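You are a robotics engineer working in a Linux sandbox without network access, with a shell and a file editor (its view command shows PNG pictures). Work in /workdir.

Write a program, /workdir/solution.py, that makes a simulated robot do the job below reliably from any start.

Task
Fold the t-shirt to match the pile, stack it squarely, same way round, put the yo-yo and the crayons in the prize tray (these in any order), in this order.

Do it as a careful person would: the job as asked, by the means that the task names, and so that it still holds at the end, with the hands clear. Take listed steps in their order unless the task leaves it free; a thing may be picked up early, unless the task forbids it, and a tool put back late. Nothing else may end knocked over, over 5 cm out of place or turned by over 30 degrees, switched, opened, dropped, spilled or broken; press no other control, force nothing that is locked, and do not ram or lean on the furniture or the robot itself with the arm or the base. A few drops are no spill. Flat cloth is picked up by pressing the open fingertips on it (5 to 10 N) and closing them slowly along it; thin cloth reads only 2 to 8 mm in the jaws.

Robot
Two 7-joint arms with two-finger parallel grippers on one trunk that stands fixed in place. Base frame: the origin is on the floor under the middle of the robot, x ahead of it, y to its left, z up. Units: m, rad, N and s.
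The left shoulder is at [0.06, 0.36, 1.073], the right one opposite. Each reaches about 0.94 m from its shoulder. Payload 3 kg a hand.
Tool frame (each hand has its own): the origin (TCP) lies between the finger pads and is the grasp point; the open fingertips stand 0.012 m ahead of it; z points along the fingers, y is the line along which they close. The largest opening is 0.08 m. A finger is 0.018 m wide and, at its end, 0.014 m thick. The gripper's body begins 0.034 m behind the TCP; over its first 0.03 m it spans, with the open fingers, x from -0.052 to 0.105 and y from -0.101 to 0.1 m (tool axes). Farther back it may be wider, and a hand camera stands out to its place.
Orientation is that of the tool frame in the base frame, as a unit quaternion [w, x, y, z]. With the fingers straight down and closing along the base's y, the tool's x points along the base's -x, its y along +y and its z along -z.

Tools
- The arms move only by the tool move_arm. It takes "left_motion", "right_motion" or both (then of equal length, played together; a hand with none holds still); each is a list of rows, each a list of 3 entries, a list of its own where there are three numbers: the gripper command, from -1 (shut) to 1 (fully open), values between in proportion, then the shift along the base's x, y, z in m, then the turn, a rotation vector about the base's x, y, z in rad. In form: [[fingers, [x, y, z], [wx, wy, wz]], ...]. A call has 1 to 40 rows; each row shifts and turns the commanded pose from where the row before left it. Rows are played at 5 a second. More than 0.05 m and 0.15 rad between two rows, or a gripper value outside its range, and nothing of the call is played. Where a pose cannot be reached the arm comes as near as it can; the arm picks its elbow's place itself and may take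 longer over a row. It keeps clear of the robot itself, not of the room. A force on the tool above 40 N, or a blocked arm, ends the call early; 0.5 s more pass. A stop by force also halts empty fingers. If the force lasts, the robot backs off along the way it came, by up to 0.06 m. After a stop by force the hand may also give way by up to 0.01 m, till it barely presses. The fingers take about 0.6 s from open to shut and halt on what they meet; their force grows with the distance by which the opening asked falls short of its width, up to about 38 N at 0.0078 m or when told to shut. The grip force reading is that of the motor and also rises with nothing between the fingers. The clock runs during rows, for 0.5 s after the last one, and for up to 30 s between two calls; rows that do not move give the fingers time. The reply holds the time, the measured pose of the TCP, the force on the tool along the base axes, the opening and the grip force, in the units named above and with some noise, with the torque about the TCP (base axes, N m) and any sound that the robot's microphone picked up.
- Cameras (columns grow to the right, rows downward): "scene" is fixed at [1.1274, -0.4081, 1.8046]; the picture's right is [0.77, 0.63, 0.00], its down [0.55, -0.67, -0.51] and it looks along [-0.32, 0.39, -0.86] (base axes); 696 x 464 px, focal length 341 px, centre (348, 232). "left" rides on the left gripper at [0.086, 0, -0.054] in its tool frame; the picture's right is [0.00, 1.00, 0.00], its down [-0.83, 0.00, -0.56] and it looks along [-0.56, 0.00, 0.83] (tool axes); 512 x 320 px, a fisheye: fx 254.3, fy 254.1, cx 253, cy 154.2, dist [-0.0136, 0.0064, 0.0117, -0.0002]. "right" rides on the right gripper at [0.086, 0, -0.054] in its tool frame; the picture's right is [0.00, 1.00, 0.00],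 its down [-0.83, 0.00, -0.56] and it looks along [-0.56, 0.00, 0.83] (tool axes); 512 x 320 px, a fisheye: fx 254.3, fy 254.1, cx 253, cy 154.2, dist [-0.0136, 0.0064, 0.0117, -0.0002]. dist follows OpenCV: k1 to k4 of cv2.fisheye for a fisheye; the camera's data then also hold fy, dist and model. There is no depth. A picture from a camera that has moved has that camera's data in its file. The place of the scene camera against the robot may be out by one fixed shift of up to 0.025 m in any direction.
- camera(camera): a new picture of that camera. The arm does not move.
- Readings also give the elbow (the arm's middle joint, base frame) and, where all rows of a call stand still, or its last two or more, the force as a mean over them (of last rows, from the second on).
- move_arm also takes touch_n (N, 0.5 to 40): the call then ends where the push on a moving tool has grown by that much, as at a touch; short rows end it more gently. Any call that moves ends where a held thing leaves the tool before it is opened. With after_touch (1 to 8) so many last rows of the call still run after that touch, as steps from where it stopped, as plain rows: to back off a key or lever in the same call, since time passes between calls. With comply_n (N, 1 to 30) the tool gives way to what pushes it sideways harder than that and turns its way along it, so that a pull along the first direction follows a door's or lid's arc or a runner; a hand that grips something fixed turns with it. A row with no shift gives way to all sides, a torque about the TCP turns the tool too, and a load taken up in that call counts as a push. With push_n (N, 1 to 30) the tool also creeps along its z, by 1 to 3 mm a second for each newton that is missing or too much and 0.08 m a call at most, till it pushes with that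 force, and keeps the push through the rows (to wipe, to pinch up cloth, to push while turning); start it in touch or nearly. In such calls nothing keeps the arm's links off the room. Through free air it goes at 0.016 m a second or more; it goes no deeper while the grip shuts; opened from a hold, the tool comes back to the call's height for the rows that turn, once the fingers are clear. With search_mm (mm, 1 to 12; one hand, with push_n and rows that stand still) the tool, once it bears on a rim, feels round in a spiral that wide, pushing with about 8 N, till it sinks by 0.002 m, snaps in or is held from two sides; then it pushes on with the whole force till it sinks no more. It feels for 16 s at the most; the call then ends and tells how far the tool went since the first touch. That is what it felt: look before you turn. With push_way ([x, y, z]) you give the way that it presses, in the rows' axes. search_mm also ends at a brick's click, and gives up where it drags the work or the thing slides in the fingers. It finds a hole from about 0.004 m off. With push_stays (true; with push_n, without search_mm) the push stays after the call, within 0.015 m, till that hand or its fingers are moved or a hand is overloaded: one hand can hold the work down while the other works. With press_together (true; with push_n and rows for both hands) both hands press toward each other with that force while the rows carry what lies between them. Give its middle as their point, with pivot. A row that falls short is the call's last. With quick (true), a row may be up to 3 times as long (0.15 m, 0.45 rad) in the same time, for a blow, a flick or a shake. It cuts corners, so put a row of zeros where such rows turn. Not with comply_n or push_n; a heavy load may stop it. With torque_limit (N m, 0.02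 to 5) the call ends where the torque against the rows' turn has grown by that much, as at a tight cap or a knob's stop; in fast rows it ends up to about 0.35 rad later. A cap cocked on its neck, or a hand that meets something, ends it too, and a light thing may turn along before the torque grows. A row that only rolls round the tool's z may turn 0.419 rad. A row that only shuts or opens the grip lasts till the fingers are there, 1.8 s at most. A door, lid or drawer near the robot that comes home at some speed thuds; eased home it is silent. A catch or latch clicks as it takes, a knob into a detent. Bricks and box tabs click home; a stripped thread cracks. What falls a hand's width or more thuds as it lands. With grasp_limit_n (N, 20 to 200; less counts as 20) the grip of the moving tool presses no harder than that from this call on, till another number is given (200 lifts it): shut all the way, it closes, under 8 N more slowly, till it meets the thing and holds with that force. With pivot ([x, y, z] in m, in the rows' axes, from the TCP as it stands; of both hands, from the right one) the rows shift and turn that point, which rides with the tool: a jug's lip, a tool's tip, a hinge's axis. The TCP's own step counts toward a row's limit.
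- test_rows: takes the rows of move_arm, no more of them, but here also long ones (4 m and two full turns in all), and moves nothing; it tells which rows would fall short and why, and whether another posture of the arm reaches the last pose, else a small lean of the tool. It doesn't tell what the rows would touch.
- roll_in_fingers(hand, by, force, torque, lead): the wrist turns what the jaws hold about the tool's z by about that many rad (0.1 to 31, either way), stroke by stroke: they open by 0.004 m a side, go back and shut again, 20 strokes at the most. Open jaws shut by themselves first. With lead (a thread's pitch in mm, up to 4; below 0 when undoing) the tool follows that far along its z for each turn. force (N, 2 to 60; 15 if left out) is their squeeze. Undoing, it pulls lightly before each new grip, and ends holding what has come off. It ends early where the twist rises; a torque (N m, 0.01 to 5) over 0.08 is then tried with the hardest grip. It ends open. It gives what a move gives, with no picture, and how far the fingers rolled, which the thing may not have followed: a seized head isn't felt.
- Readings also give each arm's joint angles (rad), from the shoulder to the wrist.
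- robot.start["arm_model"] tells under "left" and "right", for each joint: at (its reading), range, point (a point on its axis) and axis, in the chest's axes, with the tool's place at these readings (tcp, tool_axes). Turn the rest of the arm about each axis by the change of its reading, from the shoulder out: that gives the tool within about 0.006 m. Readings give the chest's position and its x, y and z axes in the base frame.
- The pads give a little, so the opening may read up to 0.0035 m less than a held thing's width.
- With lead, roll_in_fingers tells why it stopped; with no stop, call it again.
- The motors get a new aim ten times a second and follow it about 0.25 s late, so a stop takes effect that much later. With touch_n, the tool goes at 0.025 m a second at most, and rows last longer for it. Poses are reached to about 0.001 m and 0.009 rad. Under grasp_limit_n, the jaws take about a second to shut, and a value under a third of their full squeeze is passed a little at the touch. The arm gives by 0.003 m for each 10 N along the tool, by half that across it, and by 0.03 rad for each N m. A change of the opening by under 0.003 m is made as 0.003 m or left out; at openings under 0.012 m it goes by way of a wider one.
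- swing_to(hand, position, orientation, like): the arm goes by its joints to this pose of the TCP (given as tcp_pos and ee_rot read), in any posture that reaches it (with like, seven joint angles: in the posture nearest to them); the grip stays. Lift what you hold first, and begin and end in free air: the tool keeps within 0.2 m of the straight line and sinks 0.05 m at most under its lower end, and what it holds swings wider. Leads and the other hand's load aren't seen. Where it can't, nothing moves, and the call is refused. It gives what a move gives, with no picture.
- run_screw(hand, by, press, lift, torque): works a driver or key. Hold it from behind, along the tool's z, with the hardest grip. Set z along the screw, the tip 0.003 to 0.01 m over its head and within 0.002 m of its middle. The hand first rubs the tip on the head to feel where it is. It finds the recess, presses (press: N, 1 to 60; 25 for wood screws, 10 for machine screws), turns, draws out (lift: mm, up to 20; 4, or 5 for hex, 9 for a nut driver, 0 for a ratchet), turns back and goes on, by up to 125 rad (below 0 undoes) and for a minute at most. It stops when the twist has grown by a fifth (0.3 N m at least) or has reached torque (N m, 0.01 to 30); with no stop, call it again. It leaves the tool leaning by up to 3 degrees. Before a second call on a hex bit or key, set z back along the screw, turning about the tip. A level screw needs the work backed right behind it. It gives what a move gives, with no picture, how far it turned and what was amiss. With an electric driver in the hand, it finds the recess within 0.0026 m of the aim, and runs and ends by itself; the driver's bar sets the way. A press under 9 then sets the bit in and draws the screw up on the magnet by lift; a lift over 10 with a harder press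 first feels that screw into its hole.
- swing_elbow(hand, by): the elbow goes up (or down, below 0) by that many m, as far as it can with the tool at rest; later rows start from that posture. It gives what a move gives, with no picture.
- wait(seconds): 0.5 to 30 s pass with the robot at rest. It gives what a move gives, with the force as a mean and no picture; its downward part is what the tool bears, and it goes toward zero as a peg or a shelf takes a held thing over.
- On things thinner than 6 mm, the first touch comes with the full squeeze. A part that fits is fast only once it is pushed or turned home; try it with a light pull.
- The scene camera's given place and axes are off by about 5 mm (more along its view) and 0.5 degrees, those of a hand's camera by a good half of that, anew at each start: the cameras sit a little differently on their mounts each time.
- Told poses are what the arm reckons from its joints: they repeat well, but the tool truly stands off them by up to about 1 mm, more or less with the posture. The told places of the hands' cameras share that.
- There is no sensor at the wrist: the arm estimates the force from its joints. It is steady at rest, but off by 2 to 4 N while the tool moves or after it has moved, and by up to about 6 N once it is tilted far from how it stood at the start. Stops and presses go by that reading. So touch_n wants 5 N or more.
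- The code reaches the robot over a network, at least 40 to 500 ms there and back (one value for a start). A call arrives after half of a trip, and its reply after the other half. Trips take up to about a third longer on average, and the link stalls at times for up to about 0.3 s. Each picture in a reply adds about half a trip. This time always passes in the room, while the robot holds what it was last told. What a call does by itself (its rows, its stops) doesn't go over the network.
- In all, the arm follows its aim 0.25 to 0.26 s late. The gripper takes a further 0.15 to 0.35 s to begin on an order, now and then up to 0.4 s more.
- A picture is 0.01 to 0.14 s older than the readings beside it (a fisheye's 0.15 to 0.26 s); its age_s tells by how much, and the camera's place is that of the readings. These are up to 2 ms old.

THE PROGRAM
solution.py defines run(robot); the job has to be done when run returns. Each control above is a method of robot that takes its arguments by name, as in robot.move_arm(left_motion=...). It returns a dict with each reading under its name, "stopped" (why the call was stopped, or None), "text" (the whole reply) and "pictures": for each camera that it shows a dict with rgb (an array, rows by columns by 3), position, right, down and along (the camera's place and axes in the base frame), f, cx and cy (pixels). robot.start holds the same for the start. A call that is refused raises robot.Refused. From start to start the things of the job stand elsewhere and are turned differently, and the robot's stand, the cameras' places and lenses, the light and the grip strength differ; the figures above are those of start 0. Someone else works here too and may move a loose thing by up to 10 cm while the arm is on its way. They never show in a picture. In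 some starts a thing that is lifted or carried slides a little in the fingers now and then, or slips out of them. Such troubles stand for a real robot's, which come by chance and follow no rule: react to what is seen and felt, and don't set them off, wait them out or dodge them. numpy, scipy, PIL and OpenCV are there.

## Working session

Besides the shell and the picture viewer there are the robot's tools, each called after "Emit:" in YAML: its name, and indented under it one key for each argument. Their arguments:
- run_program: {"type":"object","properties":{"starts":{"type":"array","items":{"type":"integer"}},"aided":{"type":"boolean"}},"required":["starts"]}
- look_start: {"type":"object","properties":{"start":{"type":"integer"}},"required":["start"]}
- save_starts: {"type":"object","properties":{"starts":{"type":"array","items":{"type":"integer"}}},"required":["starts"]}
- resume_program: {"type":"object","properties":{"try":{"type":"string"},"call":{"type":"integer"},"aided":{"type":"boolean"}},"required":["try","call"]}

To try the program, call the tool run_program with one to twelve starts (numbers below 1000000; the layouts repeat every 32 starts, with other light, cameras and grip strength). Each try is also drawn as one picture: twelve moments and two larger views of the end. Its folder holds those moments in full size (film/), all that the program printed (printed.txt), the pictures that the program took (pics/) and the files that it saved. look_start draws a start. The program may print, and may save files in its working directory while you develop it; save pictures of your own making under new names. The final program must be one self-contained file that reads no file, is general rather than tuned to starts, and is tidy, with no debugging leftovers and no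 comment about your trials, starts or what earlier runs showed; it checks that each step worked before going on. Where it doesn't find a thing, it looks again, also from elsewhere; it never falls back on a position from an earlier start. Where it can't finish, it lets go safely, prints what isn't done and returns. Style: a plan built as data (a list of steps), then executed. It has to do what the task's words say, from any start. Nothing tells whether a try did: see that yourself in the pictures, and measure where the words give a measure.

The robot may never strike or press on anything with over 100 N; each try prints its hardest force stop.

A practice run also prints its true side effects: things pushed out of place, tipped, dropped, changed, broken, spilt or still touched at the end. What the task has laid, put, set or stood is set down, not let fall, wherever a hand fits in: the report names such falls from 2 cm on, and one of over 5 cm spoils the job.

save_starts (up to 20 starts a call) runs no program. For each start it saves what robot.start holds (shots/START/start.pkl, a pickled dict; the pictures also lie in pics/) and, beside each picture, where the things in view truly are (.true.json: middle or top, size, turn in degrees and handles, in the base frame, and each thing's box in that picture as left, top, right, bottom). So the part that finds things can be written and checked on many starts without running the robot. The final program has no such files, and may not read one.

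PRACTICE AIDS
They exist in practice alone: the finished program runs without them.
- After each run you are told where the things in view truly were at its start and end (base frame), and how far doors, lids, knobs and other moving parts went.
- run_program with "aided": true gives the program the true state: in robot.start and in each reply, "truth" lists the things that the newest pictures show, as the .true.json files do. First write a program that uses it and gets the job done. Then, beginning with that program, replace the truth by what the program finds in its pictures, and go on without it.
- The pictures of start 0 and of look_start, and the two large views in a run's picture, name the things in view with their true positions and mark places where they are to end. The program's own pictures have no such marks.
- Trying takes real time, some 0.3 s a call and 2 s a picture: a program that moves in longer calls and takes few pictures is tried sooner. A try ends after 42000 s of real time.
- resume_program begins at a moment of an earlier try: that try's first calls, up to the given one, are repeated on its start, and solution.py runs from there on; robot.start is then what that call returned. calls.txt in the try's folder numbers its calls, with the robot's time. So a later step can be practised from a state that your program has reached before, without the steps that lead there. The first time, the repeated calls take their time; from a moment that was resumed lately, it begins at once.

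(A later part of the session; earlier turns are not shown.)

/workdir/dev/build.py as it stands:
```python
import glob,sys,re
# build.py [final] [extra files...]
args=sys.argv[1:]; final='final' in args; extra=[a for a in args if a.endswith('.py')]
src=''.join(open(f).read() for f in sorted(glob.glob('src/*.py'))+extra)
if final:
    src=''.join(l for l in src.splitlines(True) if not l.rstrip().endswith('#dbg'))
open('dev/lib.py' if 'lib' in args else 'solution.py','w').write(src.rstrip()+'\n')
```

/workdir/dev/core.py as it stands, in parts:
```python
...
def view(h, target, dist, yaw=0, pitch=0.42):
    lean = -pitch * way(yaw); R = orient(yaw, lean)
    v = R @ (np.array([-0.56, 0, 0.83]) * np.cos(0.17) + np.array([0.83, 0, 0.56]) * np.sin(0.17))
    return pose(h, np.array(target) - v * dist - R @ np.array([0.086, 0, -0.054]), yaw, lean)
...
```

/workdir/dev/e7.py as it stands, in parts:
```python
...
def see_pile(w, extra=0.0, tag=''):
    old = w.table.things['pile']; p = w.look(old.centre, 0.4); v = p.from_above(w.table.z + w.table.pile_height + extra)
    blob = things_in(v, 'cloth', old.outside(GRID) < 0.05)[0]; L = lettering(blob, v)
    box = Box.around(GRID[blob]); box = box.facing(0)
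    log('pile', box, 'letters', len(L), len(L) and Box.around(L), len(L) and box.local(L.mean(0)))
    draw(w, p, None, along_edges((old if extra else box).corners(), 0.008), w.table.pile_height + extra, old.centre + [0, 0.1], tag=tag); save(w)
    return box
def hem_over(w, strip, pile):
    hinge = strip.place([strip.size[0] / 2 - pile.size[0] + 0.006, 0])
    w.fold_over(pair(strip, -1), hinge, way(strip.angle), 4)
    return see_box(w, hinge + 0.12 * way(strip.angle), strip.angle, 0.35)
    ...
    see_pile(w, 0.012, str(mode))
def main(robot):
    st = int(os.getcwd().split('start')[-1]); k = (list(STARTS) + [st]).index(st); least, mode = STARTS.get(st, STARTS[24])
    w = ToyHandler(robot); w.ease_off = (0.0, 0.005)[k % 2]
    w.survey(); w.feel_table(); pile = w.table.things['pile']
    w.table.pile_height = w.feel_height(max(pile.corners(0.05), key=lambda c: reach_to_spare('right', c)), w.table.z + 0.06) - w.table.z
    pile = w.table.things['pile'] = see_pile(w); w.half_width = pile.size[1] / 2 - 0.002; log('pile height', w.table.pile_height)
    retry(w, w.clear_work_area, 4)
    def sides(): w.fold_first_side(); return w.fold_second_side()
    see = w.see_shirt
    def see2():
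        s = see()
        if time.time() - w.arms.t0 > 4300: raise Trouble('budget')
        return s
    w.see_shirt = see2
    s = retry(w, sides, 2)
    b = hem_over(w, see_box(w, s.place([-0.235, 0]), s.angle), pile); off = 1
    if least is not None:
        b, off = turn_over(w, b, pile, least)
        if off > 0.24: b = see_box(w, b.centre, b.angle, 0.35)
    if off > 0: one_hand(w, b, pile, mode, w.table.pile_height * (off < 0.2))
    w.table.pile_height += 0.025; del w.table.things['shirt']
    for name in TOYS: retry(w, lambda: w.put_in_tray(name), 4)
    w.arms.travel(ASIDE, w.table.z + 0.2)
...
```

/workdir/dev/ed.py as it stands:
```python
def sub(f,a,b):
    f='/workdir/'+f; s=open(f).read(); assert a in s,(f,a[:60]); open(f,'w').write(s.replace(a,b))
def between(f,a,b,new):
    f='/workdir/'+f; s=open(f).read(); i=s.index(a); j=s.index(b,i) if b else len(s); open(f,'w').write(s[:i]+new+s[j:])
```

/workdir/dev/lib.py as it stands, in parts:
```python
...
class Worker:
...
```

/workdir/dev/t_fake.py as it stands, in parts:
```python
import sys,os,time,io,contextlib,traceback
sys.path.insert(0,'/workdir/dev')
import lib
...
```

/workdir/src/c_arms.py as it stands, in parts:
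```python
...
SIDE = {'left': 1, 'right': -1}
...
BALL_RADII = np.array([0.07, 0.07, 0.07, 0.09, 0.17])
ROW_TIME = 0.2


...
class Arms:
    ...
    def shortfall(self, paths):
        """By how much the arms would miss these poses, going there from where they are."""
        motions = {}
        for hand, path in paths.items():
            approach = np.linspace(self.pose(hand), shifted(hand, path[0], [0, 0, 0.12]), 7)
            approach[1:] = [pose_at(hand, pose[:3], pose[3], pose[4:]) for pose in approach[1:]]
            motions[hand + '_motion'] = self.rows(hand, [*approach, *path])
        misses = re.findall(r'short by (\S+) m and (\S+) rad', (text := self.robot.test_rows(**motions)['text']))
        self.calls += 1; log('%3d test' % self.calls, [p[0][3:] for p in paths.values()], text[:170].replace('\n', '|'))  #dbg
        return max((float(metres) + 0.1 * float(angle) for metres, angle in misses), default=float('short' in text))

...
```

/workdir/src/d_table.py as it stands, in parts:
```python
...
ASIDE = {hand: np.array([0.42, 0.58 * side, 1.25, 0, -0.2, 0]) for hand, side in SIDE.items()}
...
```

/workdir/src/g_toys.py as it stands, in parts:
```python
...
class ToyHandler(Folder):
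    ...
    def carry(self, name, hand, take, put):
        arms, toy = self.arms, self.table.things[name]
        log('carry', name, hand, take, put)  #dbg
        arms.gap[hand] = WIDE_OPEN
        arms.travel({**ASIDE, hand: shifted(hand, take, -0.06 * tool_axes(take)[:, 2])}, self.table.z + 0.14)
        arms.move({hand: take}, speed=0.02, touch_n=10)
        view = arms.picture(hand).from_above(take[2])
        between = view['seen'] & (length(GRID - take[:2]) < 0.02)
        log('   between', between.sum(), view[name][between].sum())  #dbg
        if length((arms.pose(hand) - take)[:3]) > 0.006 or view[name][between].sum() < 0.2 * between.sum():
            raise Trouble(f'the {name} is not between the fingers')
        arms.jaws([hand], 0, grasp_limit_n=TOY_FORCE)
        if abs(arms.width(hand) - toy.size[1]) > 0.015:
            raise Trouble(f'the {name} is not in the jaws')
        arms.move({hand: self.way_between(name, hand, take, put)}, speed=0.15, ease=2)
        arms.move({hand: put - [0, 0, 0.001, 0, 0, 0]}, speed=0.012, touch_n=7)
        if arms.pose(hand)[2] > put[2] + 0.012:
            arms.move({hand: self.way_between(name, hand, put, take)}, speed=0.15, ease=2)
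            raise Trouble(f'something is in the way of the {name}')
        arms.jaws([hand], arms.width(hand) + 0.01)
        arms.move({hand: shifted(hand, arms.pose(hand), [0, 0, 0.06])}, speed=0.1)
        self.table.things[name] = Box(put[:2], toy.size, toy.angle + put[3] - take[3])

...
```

```bash
cd /workdir && python3 - <<'E'
import sys; sys.path.insert(0,'/workdir/dev')
from ed import *
sub('src/c_arms.py',"""        motions = {}
        for hand, path in paths.items():
""","""        motions, count = {}, max(map(len, paths.values()))
        for hand in SIDE:
            path = paths.get(hand, [ASIDE[hand]] * count)
""")
sub('src/c_arms.py',"going there from where they are.","going there from where they are. An idle one goes aside.")
s=open('/workdir/src/d_table.py').read(); L=[l for l in s.splitlines(True) if l.startswith(('LOOKOUT','ASIDE'))]
sub('src/d_table.py',''.join(L),''); sub('src/c_arms.py','ROW_TIME = 0.2\n','ROW_TIME = 0.2\n'+''.join(L))
sub('src/g_toys.py',"view[name][between].sum() < 0.2 * between.sum()","(view['table'] & between).sum() > 0.6 * between.sum()")
sub('src/g_toys.py',"view[name][between].sum())  #dbg","view['table'][between].sum())  #dbg")
E
python3 dev/mont.py /tmp/m.png 1.5 2 runs/016_start24/p005_right.png runs/016_start19/p007_left.png; cat tmp/all.txt | cut -c1-200
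```

```text
0 16s sim272 diag flat side strip bundle turned one toys0 off[0.005 0.012] trouble the crayons is out of reach
1 24s sim339 cr17 yr17 diag flat!yo-yo side strip bundle turned one cr21 yr21 toys2 off[0.013 0.014] 
2 26s sim370 cr17 yr17 one diag flat!yo-yo side strip bundle turned one cr21 yr21 toys2 off[0.004 0.011] 
3 22s sim348 yl17 diag flat side strip bundle turned one cl17 cr21 yr21 toys2 off[0.014 0.014] 
4 30s sim392 cl17 yl17 diag flat side strip bundle turned cl17 cr21 yl17 yr21 toys2 off[0.014 0.002] 
5 5s sim20  toys0 off[0.126 0.662] trouble not found: pile
6 20s sim243 yl17 diag flat side strip bundle turned!yo-yo toys0 off[0.014 0.242] trouble the cloth is out of reach
7 37s sim579 yl17 diag flat side side side side side side side side side side toys0 off[-0.01   0.502] trouble the shirt would not lie flat
8 28s sim368 cl17 yl17 diag flat side strip bundle turned one cl17 cr21 yr21 toys2 off[0.013 0.014] 
9 55s sim344 cl17 yr17 diag flat side strip bundle turned cl17 cr21 yr21 toys2 off[0.013 0.002] 
10 65s sim381 cl17 yl17 diag flat side strip bundle turned cl17 cr21 yl17 yr21 toys2 off[0.014 0.001] 
11 44s sim381 yl17 diag flat side strip bundle turned one cl17 cr21 yl17 yr21 toys2 off[0.014 0.014] 
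12 43s sim414 cl17 yl17 one diag flat side strip bundle turned one cl17 cr21 yr21 toys2 off[0.013 0.014] 
13 34s sim370 cl17 yl17 diag flat side strip bundle turned one cl17 cr21 yr21 toys2 off[0.013 0.014] 
14 33s sim375 cl17 yl17 diag flat side strip bundle turned cl17 cr21 yl17 yr21 toys2 off[0.014 0.002] 
15 27s sim363 yl17 diag flat side strip bundle turned cl17 cr21 yl17 yr21 toys2 off[0.014 0.002] 
16 30s sim352 cr17 yr17 diag flat side strip bundle turned one cr21 yr21 toys2 off[0.006 0.011] 
17 24s sim347 cl17 yr17 diag flat side strip bundle one cl17 cr21 yr21 toys2 off[ 0.017 -0.002] 
18 22s sim354 yl17 diag flat side strip bundle turned cl17 cr21 yl17 yr21 toys2 off[0.014 0.002] 
19 26s sim374 cl17 yl17 diag flat side strip bundle turned one cl17 cr21 yr21 toys2 off[0.014 0.014] 
20 22s sim331 yl17 diag flat side strip bundle one cl17 cr21 yr21 toys2 off[ 0.017 -0.001] 
21 17s sim281 yl17 diag flat side strip bundle turned one toys0 off[0.014 0.014] trouble the crayons is out of reach
22 21s sim359 yl17 diag flat side strip bundle turned one cl17 cr21 yr21 toys2 off[0.004 0.012] 
23 30s sim572 yl17 diag flat side side side side side side side side side side toys0 off[-0.064  0.583] trouble the shirt would not lie flat
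24 23s sim375 yl17 diag flat side strip bundle turned one cl17 cr21 yl17 yr21 toys2 off[0.013 0.013] 
25 21s sim345 yl17 diag flat side strip bundle turned one cl17 cr21 yr21 toys2 off[0.013 0.014] 
26 21s sim361 yl17 one diag flat side strip bundle turned one cr21 yr21 toys2 off[0.014 0.014] 
```

View /tmp/m.png

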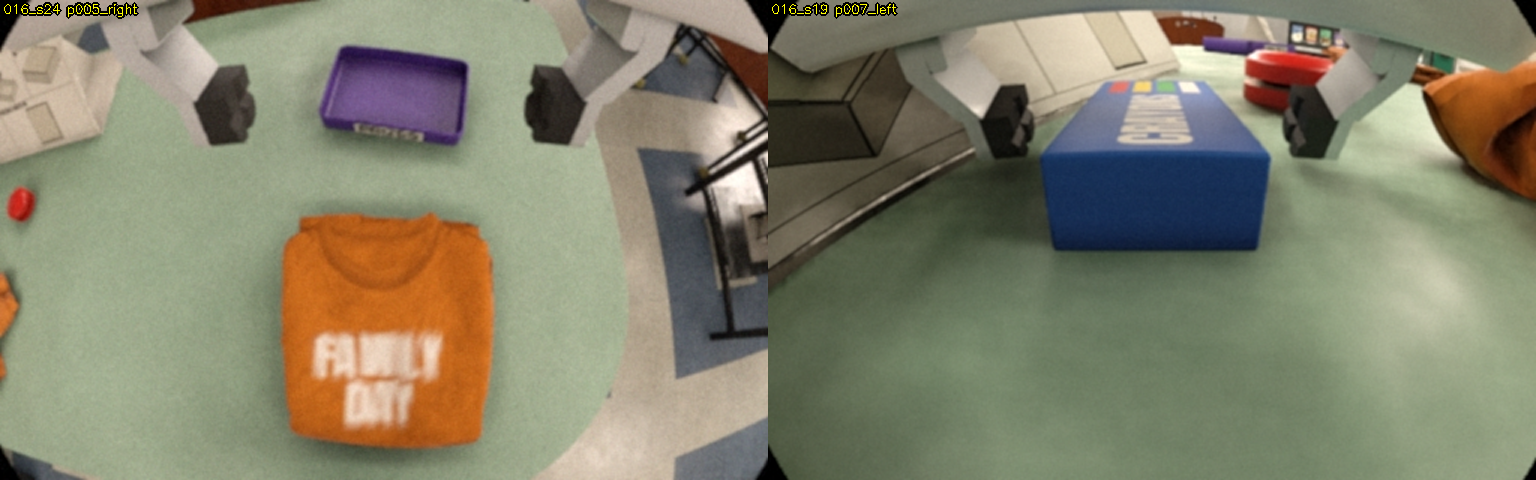

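```bash
cd /workdir && python3 - <<'E'
import sys; sys.path.insert(0,'/workdir/dev')
from ed import *
sub('dev/e7.py',"w.table.z + w.table.pile_height + extra)","w.table.z + 0.75 * w.table.pile_height + extra)")
sub('dev/e7.py',"[strip.size[0] / 2 - pile.size[0] + 0.006, 0]","[-0.003, 0]")
sub('dev/e7.py',"def main(robot):\n","def main(robot):\n    if os.getcwd().endswith('start88'): Worker.pinch = lambda *a: sys.exit()\n")
E
python3 dev/build.py dev/e7.py
```

```text
(no output)
```

Emit:
run_program:
  starts: [88]
  aided: true

```text
start 88: the program ran to its end; ended at 92 s after 38 calls; force stops 0; side effects: none; picture: runs/017_start88/film.png
truly, at the start (base frame, m): orange t-shirt middle [0.59, 0.145, 0.773], its own corners (two of the hem, then the upper outer ends) [[0.616, 0.091, 0.752], [0.568, 0.116, 0.748], [0.623, 0.156, 0.747], [0.444, 0.137, 0.753]], the middle of its top edge [0.55, 0.184, 0.748], 20% lying open; yo-yo middle [0.789, 0.054, 0.762], turned -92.0 degrees; tray top [0.914, -0.55, 0.75], turned -100.0 degrees; crayons middle [0.727, 0.266, 0.756], turned -52.0 degrees; folded orange t-shirt middle [0.633, -0.536, 0.777], turned -90.0 degrees; folded orange t-shirt middle [0.631, -0.547, 0.756], turned -93.0 degrees
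truly, at the end (base frame, m): orange t-shirt middle [0.59, 0.145, 0.773], its own corners (two of the hem, then the upper outer ends) [[0.616, 0.091, 0.752], [0.568, 0.116, 0.748], [0.623, 0.156, 0.747], [0.444, 0.137, 0.753]], the middle of its top edge [0.55, 0.184, 0.748], 20% lying open; yo-yo middle [0.8, 0.303, 0.762], turned -94.0 degrees; tray top [0.914, -0.55, 0.75], turned -100.0 degrees; crayons middle [0.727, 0.266, 0.756], turned -52.0 degrees
```

```bash
cd /workdir && tail -n 4 runs/017_start88/log.txt | cut -c1-200
```

```text
 37 p010_left {'centre': [0.59, 0.145, 0.773], 'top_z': 0.827, 'own_corners': [[0.616, 0.091, 0.752], [0.568, 0.116, 0.748], [0.623, 0.156, 0.747], [0.444, 0.137, 0.753]], 'lies_open': 0.2, 'neck': [0
draw_out right [0.463 0.126] 0.0044130030871776015 [ 0.535 -0.375] 4.797894269588402
   path cost [(np.float64(0.16), 0.16)]
 38 test [array([ 3.096, -0.   ,  0.   ])] every row is in reach
```

Emit:
run_program:
  starts: [24,32,9,19,25,56,22,50,30,17,20,49]

```text
start 24: the program ran to its end; ended at 279 s after 96 calls; force stops 0; side effects: fd tee is still touched; picture: runs/018_start24/film.png
truly, at the start (base frame, m): orange t-shirt middle [0.435, 0.237, 0.763], its own corners (two of the hem, then the upper outer ends) [[0.461, 0.183, 0.742], [0.413, 0.207, 0.738], [0.468, 0.248, 0.738], [0.289, 0.229, 0.744]], the middle of its top edge [0.395, 0.276, 0.738], 20% lying open; yo-yo middle [0.634, 0.146, 0.753], turned -92.0 degrees; tray top [0.759, -0.458, 0.741], turned -100.0 degrees; crayons middle [0.572, 0.358, 0.747], turned -52.0 degrees; pizza box leaflet middle [0.83, 0.209, 0.869], turned -87.0 degrees; folded orange t-shirt middle [0.478, -0.444, 0.768], turned -90.0 degrees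; prize tray middle [0.759, -0.458, 0.752], turned -100.0 degrees; folded orange t-shirt middle [0.476, -0.455, 0.747], turned -93.0 degrees
truly, at the end (base frame, m): orange t-shirt middle [0.51, -0.105, 0.762], its own corners (two of the hem, then the upper outer ends) [[0.47, -0.071, 0.863], [0.595, -0.092, 0.871], [0.508, -0.123, 0.75], [0.584, -0.17, 0.76]], the middle of its top edge [0.545, -0.275, 0.748], 33% lying open; yo-yo middle [0.664, 0.36, 0.753], turned -89.0 degrees; tray top [0.759, -0.458, 0.741], turned -100.0 degrees; crayons middle [0.572, 0.358, 0.747], turned -52.0 degrees; folded orange t-shirt middle [0.478, -0.444, 0.768], turned -90.0 degrees; pizza box leaflet middle [0.83, 0.209, 0.869], turned -87.0 degrees; folded orange t-shirt middle [0.476, -0.455, 0.747], turned -93.0 degrees; prize tray middle [0.759, -0.458, 0.752], turned -100.0 degrees
trouble a move ended early (out of reach)

start 32: the program ran to its end; ended at 450 s after 179 calls; force stops 0; side effects: none; picture: runs/018_start32/film.png
truly, at the start (base frame, m): orange t-shirt middle [0.416, 0.249, 0.764], its own corners (two of the hem, then the upper outer ends) [[0.433, 0.191, 0.743], [0.389, 0.223, 0.739], [0.45, 0.255, 0.739], [0.271, 0.264, 0.745]], the middle of its top edge [0.383, 0.293, 0.739], 21% lying open; yo-yo middle [0.646, 0.221, 0.754], turned -23.0 degrees; tray top [0.664, -0.328, 0.742], turned -122.0 degrees; crayons middle [0.645, 0.378, 0.748], turned 99.0 degrees
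truly, at the end (base frame, m): orange t-shirt middle [0.403, -0.395, 0.793], its own corners (two of the hem, then the upper outer ends) [[0.504, -0.324, 0.782], [0.461, -0.474, 0.783], [0.455, -0.393, 0.791], [0.45, -0.442, 0.804]], the middle of its top edge [0.533, -0.384, 0.758], 30% lying open; yo-yo middle [0.64, -0.362, 0.758], turned -14.0 degrees; tray top [0.667, -0.323, 0.742], turned -122.0 degrees; crayons middle [0.689, -0.284, 0.752], turned 150.0 degrees

start 9: the program ran to its end; ended at 488 s after 179 calls; force stops 0; side effects: none; picture: runs/018_start9/film.png
truly, at the start (base frame, m): orange t-shirt middle [0.452, 0.266, 0.773], its own corners (two of the hem, then the upper outer ends) [[0.458, 0.207, 0.752], [0.421, 0.245, 0.748], [0.487, 0.266, 0.748], [0.312, 0.307, 0.754]], the middle of its top edge [0.427, 0.315, 0.748], 20% lying open; yo-yo middle [0.601, 0.178, 0.763], turned 102.0 degrees; tray top [0.707, -0.4, 0.751], turned -67.0 degrees; crayons middle [0.683, 0.329, 0.757], turned 21.0 degrees; pizza box leaflet middle [0.847, 0.248, 0.879], turned -93.0 degrees
truly, at the end (base frame, m): orange t-shirt middle [0.423, -0.336, 0.8], its own corners (two of the hem, then the upper outer ends) [[0.508, -0.236, 0.792], [0.49, -0.432, 0.784], [0.435, -0.345, 0.799], [0.493, -0.365, 0.798]], the middle of its top edge [0.547, -0.299, 0.773], 32% lying open; yo-yo middle [0.541, 0.439, 0.763], turned 99.0 degrees; tray top [0.709, -0.401, 0.751], turned -68.0 degrees; crayons middle [0.662, -0.089, 0.757], turned 10.0 degrees; prize tray middle [0.709, -0.401, 0.762], turned -68.0 degrees; folded orange t-shirt middle [0.425, -0.339, 0.757], turned -83.0 degrees; pizza box leaflet middle [0.847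, 0.248, 0.879], turned -93.0 degrees
trouble something is in the way of the crayons

start 19: the program ran to its end; ended at 391 s after 149 calls; force stops 1, the hardest at 44 N; side effects: fd tee is still touched; picture: runs/018_start19/film.png
truly, at the start (base frame, m): orange t-shirt middle [0.467, 0.15, 0.769], its own corners (two of the hem, then the upper outer ends) [[0.486, 0.094, 0.748], [0.441, 0.123, 0.744], [0.501, 0.158, 0.743], [0.321, 0.16, 0.749]], the middle of its top edge [0.431, 0.193, 0.744], 20% lying open; yo-yo middle [0.658, 0.101, 0.758], turned -107.0 degrees; tray top [0.76, -0.482, 0.746], turned -118.0 degrees; crayons middle [0.692, 0.218, 0.752], turned -69.0 degrees; pizza box leaflet middle [0.854, 0.172, 0.875], turned -88.0 degrees
truly, at the end (base frame, m): orange t-shirt middle [0.434, -0.385, 0.773], its own corners (two of the hem, then the upper outer ends) [[0.472, -0.295, 0.749], [0.476, -0.453, 0.788], [0.461, -0.393, 0.779], [0.526, -0.395, 0.793]], the middle of its top edge [0.571, -0.339, 0.756], 31% lying open; yo-yo middle [0.583, 0.28, 0.758], turned -112.0 degrees; tray top [0.76, -0.482, 0.746], turned -118.0 degrees; crayons middle [0.66, 0.322, 0.752], turned -64.0 degrees; folded orange t-shirt middle [0.483, -0.513, 0.773], turned -70.0 degrees; folded orange t-shirt middle [0.486, -0.515, 0.752], turned -73.0 degrees; prize tray middle [0.76, -0.482, 0.757], turned -118.0 degrees
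trouble a move ended early (out of reach)

start 25: the program ran to its end; ended at 442 s after 157 calls; force stops 0; side effects: none; picture: runs/018_start25/film.png
truly, at the start (base frame, m): orange t-shirt middle [0.476, 0.149, 0.774], its own corners (two of the hem, then the upper outer ends) [[0.5, 0.095, 0.753], [0.453, 0.12, 0.75], [0.509, 0.16, 0.749], [0.33, 0.144, 0.755]], the middle of its top edge [0.436, 0.188, 0.75], 20% lying open; yo-yo middle [0.717, 0.103, 0.764], turned -106.0 degrees; tray top [0.806, -0.494, 0.752], turned -89.0 degrees; crayons middle [0.694, 0.315, 0.758], turned -134.0 degrees; folded orange t-shirt middle [0.518, -0.459, 0.779], turned -96.0 degrees; folded orange t-shirt middle [0.515, -0.474, 0.758], turned -99.0 degrees
truly, at the end (base frame, m): orange t-shirt middle [0.517, -0.406, 0.793], its own corners (two of the hem, then the upper outer ends) [[0.603, -0.279, 0.753], [0.603, -0.465, 0.796], [0.546, -0.407, 0.794], [0.583, -0.422, 0.799]], the middle of its top edge [0.638, -0.466, 0.789], 32% lying open; yo-yo middle [0.811, -0.521, 0.768], turned 137.0 degrees; tray top [0.806, -0.49, 0.752], turned -89.0 degrees; crayons middle [0.812, -0.446, 0.762], turned -180.0 degrees

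start 56: the program ran to its end; ended at 464 s after 185 calls; force stops 0; side effects: none; picture: runs/018_start56/film.png
truly, at the start (base frame, m): orange t-shirt middle [0.435, 0.237, 0.77], its own corners (two of the hem, then the upper outer ends) [[0.461, 0.183, 0.749], [0.413, 0.207, 0.745], [0.468, 0.248, 0.745], [0.289, 0.229, 0.751]], the middle of its top edge [0.395, 0.276, 0.745], 20% lying open; yo-yo middle [0.634, 0.146, 0.76], turned -92.0 degrees; tray top [0.759, -0.458, 0.748], turned -100.0 degrees; crayons middle [0.572, 0.358, 0.754], turned -52.0 degrees; pizza box leaflet middle [0.83, 0.209, 0.876], turned -87.0 degrees; folded orange t-shirt middle [0.478, -0.444, 0.775], turned -90.0 degrees; prize tray middle [0.759, -0.458, 0.759], turned -100.0 degrees; folded orange t-shirt middle [0.476, -0.455, 0.754], turned -93.0 degrees
truly, at the end (base frame, m): orange t-shirt middle [0.474, -0.379, 0.786], its own corners (two of the hem, then the upper outer ends) [[0.506, -0.206, 0.749], [0.478, -0.353, 0.745], [0.477, -0.427, 0.786], [0.543, -0.332, 0.745]], the middle of its top edge [0.572, -0.407, 0.787], 31% lying open; yo-yo middle [0.758, -0.473, 0.764], turned -84.0 degrees; tray top [0.761, -0.452, 0.748], turned -100.0 degrees; crayons middle [0.765, -0.408, 0.758], turned -15.0 degrees

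start 22: the program ran to its end; ended at 250 s after 86 calls; force stops 0; side effects: fd tee is still touched; picture: runs/018_start22/film.png
truly, at the start (base frame, m): orange t-shirt middle [0.499, 0.168, 0.776], its own corners (two of the hem, then the upper outer ends) [[0.539, 0.123, 0.755], [0.486, 0.133, 0.751], [0.527, 0.188, 0.751], [0.361, 0.119, 0.757]], the middle of its top edge [0.45, 0.193, 0.751], 20% lying open; yo-yo middle [0.655, 0.089, 0.766], turned -77.0 degrees; tray top [0.711, -0.558, 0.754], turned -82.0 degrees; crayons middle [0.728, 0.307, 0.76], turned 108.0 degrees; folded orange t-shirt middle [0.465, -0.487, 0.781], turned -89.0 degrees; folded orange t-shirt middle [0.463, -0.494, 0.76], turned -92.0 degrees; pizza box leaflet middle [0.895, 0.161, 0.882], turned -91.0 degrees
truly, at the end (base frame, m): orange t-shirt middle [0.498, -0.135, 0.778], its own corners (two of the hem, then the upper outer ends) [[0.457, -0.074, 0.873], [0.556, -0.09, 0.881], [0.506, -0.19, 0.767], [0.563, -0.192, 0.765]], the middle of its top edge [0.516, -0.311, 0.751], 32% lying open; yo-yo middle [0.619, 0.32, 0.766], turned -75.0 degrees; tray top [0.711, -0.558, 0.754], turned -82.0 degrees; crayons middle [0.728, 0.307, 0.76], turned 108.0 degrees; pizza box leaflet middle [0.895, 0.161, 0.882], turned -91.0 degrees; folded orange t-shirt middle [0.465, -0.487, 0.781], turned -89.0 degrees; folded orange t-shirt middle [0.463, -0.494, 0.76], turned -92.0 degrees
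trouble a move ended early (out of reach)

start 50: the program ran to its end; ended at 467 s after 165 calls; force stops 0; side effects: none; picture: runs/018_start50/film.png
truly, at the start (base frame, m): orange t-shirt middle [0.437, 0.207, 0.771], its own corners (two of the hem, then the upper outer ends) [[0.466, 0.155, 0.75], [0.417, 0.176, 0.746], [0.47, 0.221, 0.745], [0.292, 0.19, 0.751]], the middle of its top edge [0.395, 0.243, 0.746], 20% lying open; yo-yo middle [0.66, 0.192, 0.76], turned 141.0 degrees; tray top [0.837, -0.47, 0.748], turned -88.0 degrees; crayons middle [0.57, 0.355, 0.754], turned -98.0 degrees; pizza box leaflet middle [0.827, 0.197, 0.877], turned -84.0 degrees
truly, at the end (base frame, m): orange t-shirt middle [0.504, -0.525, 0.793], its own corners (two of the hem, then the upper outer ends) [[0.609, -0.415, 0.756], [0.575, -0.659, 0.795], [0.514, -0.537, 0.798], [0.586, -0.387, 0.745]], the middle of its top edge [0.601, -0.518, 0.787], 29% lying open; yo-yo middle [0.66, 0.299, 0.76], turned 144.0 degrees; tray top [0.839, -0.47, 0.748], turned -88.0 degrees; crayons middle [0.537, 0.287, 0.754], turned -99.0 degrees; pizza box leaflet middle [0.827, 0.197, 0.877], turned -84.0 degrees
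trouble something is in the way of the crayons

start 30: the program ran to its end; ended at 533 s after 201 calls; force stops 0; side effects: none; picture: runs/018_start30/film.png
truly, at the start (base frame, m): orange t-shirt middle [0.459, 0.268, 0.759], its own corners (two of the hem, then the upper outer ends) [[0.477, 0.211, 0.738], [0.433, 0.242, 0.734], [0.493, 0.275, 0.734], [0.313, 0.28, 0.74]], the middle of its top edge [0.424, 0.312, 0.734], 21% lying open; yo-yo middle [0.606, 0.137, 0.749], turned 4.0 degrees; tray top [0.678, -0.474, 0.737], turned -112.0 degrees; crayons middle [0.625, 0.374, 0.743], turned -97.0 degrees; pizza box leaflet middle [0.836, 0.195, 0.865], turned -93.0 degrees; folded orange t-shirt middle [0.395, -0.459, 0.764], turned -97.0 degrees; prize tray middle [0.678, -0.474, 0.748], turned -112.0 degrees
truly, at the end (base frame, m): orange t-shirt middle [0.394, -0.427, 0.78], its own corners (two of the hem, then the upper outer ends) [[0.502, -0.27, 0.739], [0.427, -0.525, 0.777], [0.408, -0.426, 0.782], [0.432, -0.364, 0.778]], the middle of its top edge [0.462, -0.464, 0.776], 29% lying open; yo-yo middle [0.659, -0.506, 0.753], turned -1.0 degrees; tray top [0.682, -0.469, 0.737], turned -112.0 degrees; crayons middle [0.692, -0.425, 0.747], turned -25.0 degrees

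start 17: the program ran to its end; ended at 296 s after 138 calls; force stops 0; side effects: none; picture: runs/018_start17/film.png
truly, at the start (base frame, m): orange t-shirt middle [0.52, 0.259, 0.758], its own corners (two of the hem, then the upper outer ends) [[0.534, 0.201, 0.737], [0.492, 0.234, 0.733], [0.554, 0.263, 0.733], [0.375, 0.28, 0.739]], the middle of its top edge [0.488, 0.304, 0.733], 20% lying open; yo-yo middle [0.714, 0.144, 0.748], turned -6.0 degrees; tray top [0.724, -0.433, 0.736], turned -93.0 degrees; crayons middle [0.725, 0.237, 0.742], turned 76.0 degrees
truly, at the end (base frame, m): orange t-shirt middle [0.5, 0.063, 0.74], its own corners (two of the hem, then the upper outer ends) [[0.512, 0.314, 0.737], [0.569, 0.289, 0.755], [0.463, -0.02, 0.751], [0.545, -0.071, 0.743]], the middle of its top edge [0.46, -0.151, 0.734], 51% lying open; yo-yo middle [0.638, 0.38, 0.748], turned -5.0 degrees; tray top [0.724, -0.433, 0.736], turned -93.0 degrees; crayons middle [0.721, 0.342, 0.742], turned 74.0 degrees; pizza box leaflet middle [0.893, 0.178, 0.864], turned -94.0 degrees
trouble the cloth is out of reach

start 20: the program ran to its end; ended at 547 s after 198 calls; force stops 0; side effects: none; picture: runs/018_start20/film.png
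truly, at the start (base frame, m): orange t-shirt middle [0.414, 0.112, 0.775], its own corners (two of the hem, then the upper outer ends) [[0.428, 0.054, 0.755], [0.386, 0.088, 0.751], [0.449, 0.117, 0.75], [0.27, 0.134, 0.756]], the middle of its top edge [0.383, 0.158, 0.751], 21% lying open; yo-yo middle [0.592, 0.068, 0.765], turned 97.0 degrees; tray top [0.77, -0.476, 0.753], turned -80.0 degrees; crayons middle [0.654, 0.237, 0.759], turned -56.0 degrees; pizza box leaflet middle [0.817, 0.116, 0.882], turned -90.0 degrees
truly, at the end (base frame, m): orange t-shirt middle [0.436, -0.543, 0.807], its own corners (two of the hem, then the upper outer ends) [[0.551, -0.559, 0.797], [0.575, -0.479, 0.794], [0.426, -0.539, 0.812], [0.472, -0.486, 0.81]], the middle of its top edge [0.514, -0.534, 0.798], 23% lying open; yo-yo middle [0.777, -0.506, 0.769], turned 96.0 degrees; tray top [0.768, -0.471, 0.753], turned -81.0 degrees; crayons middle [0.761, -0.426, 0.763], turned -170.0 degrees

start 49: the program ran to its end; ended at 565 s after 193 calls; force stops 0; side effects: none; picture: runs/018_start49/film.png
truly, at the start (base frame, m): orange t-shirt middle [0.559, 0.106, 0.764], its own corners (two of the hem, then the upper outer ends) [[0.573, 0.048, 0.743], [0.531, 0.081, 0.739], [0.593, 0.11, 0.738], [0.414, 0.126, 0.744]], the middle of its top edge [0.527, 0.151, 0.739], 20% lying open; yo-yo middle [0.753, -0.009, 0.753], turned -6.0 degrees; tray top [0.763, -0.587, 0.741], turned -93.0 degrees; crayons middle [0.764, 0.084, 0.747], turned 76.0 degrees; pizza box leaflet middle [0.932, 0.024, 0.87], turned -94.0 degrees; folded orange t-shirt middle [0.492, -0.642, 0.768], turned -95.0 degrees; prize tray middle [0.763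, -0.587, 0.752], turned -93.0 degrees
truly, at the end (base frame, m): orange t-shirt middle [0.527, -0.64, 0.799], its own corners (two of the hem, then the upper outer ends) [[0.619, -0.734, 0.754], [0.628, -0.649, 0.798], [0.536, -0.663, 0.803], [0.589, -0.597, 0.812]], the middle of its top edge [0.632, -0.634, 0.765], 21% lying open; yo-yo middle [0.74, -0.741, 0.753], turned -2.0 degrees; tray top [0.763, -0.587, 0.741], turned -93.0 degrees; crayons middle [0.755, -0.605, 0.751], turned -93.0 degrees; prize tray middle [0.763, -0.587, 0.752], turned -93.0 degrees; folded orange t-shirt middle [0.492, -0.642, 0.768], turned -95.0 degrees; folded orange t-shirt middle [0.489, -0.652, 0.748], turned -98.0 degrees
trouble a move ended early (out of reach)
```

```bash
cd /workdir; ls; ls runs | tail -20; wc -l src/*.py dev/e7.py
```

```text
__pycache__
dev
pics
runs
shots
solution.py
src
start0
tmp
016_start25
016_start30
016_start32
016_start49
016_start50
016_start56
016_start9
017_start88
018_start17
018_start19
018_start20
018_start22
018_start24
018_start25
018_start30
018_start32
018_start49
018_start50
018_start56
018_start9
  103 src/a_head.py
  198 src/b_vision.py
  174 src/c_arms.py
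  100 src/d_table.py
  211 src/e_work.py
  185 src/f_fold.py
  159 src/g_toys.py
   82 dev/e7.py
 1212 total
```

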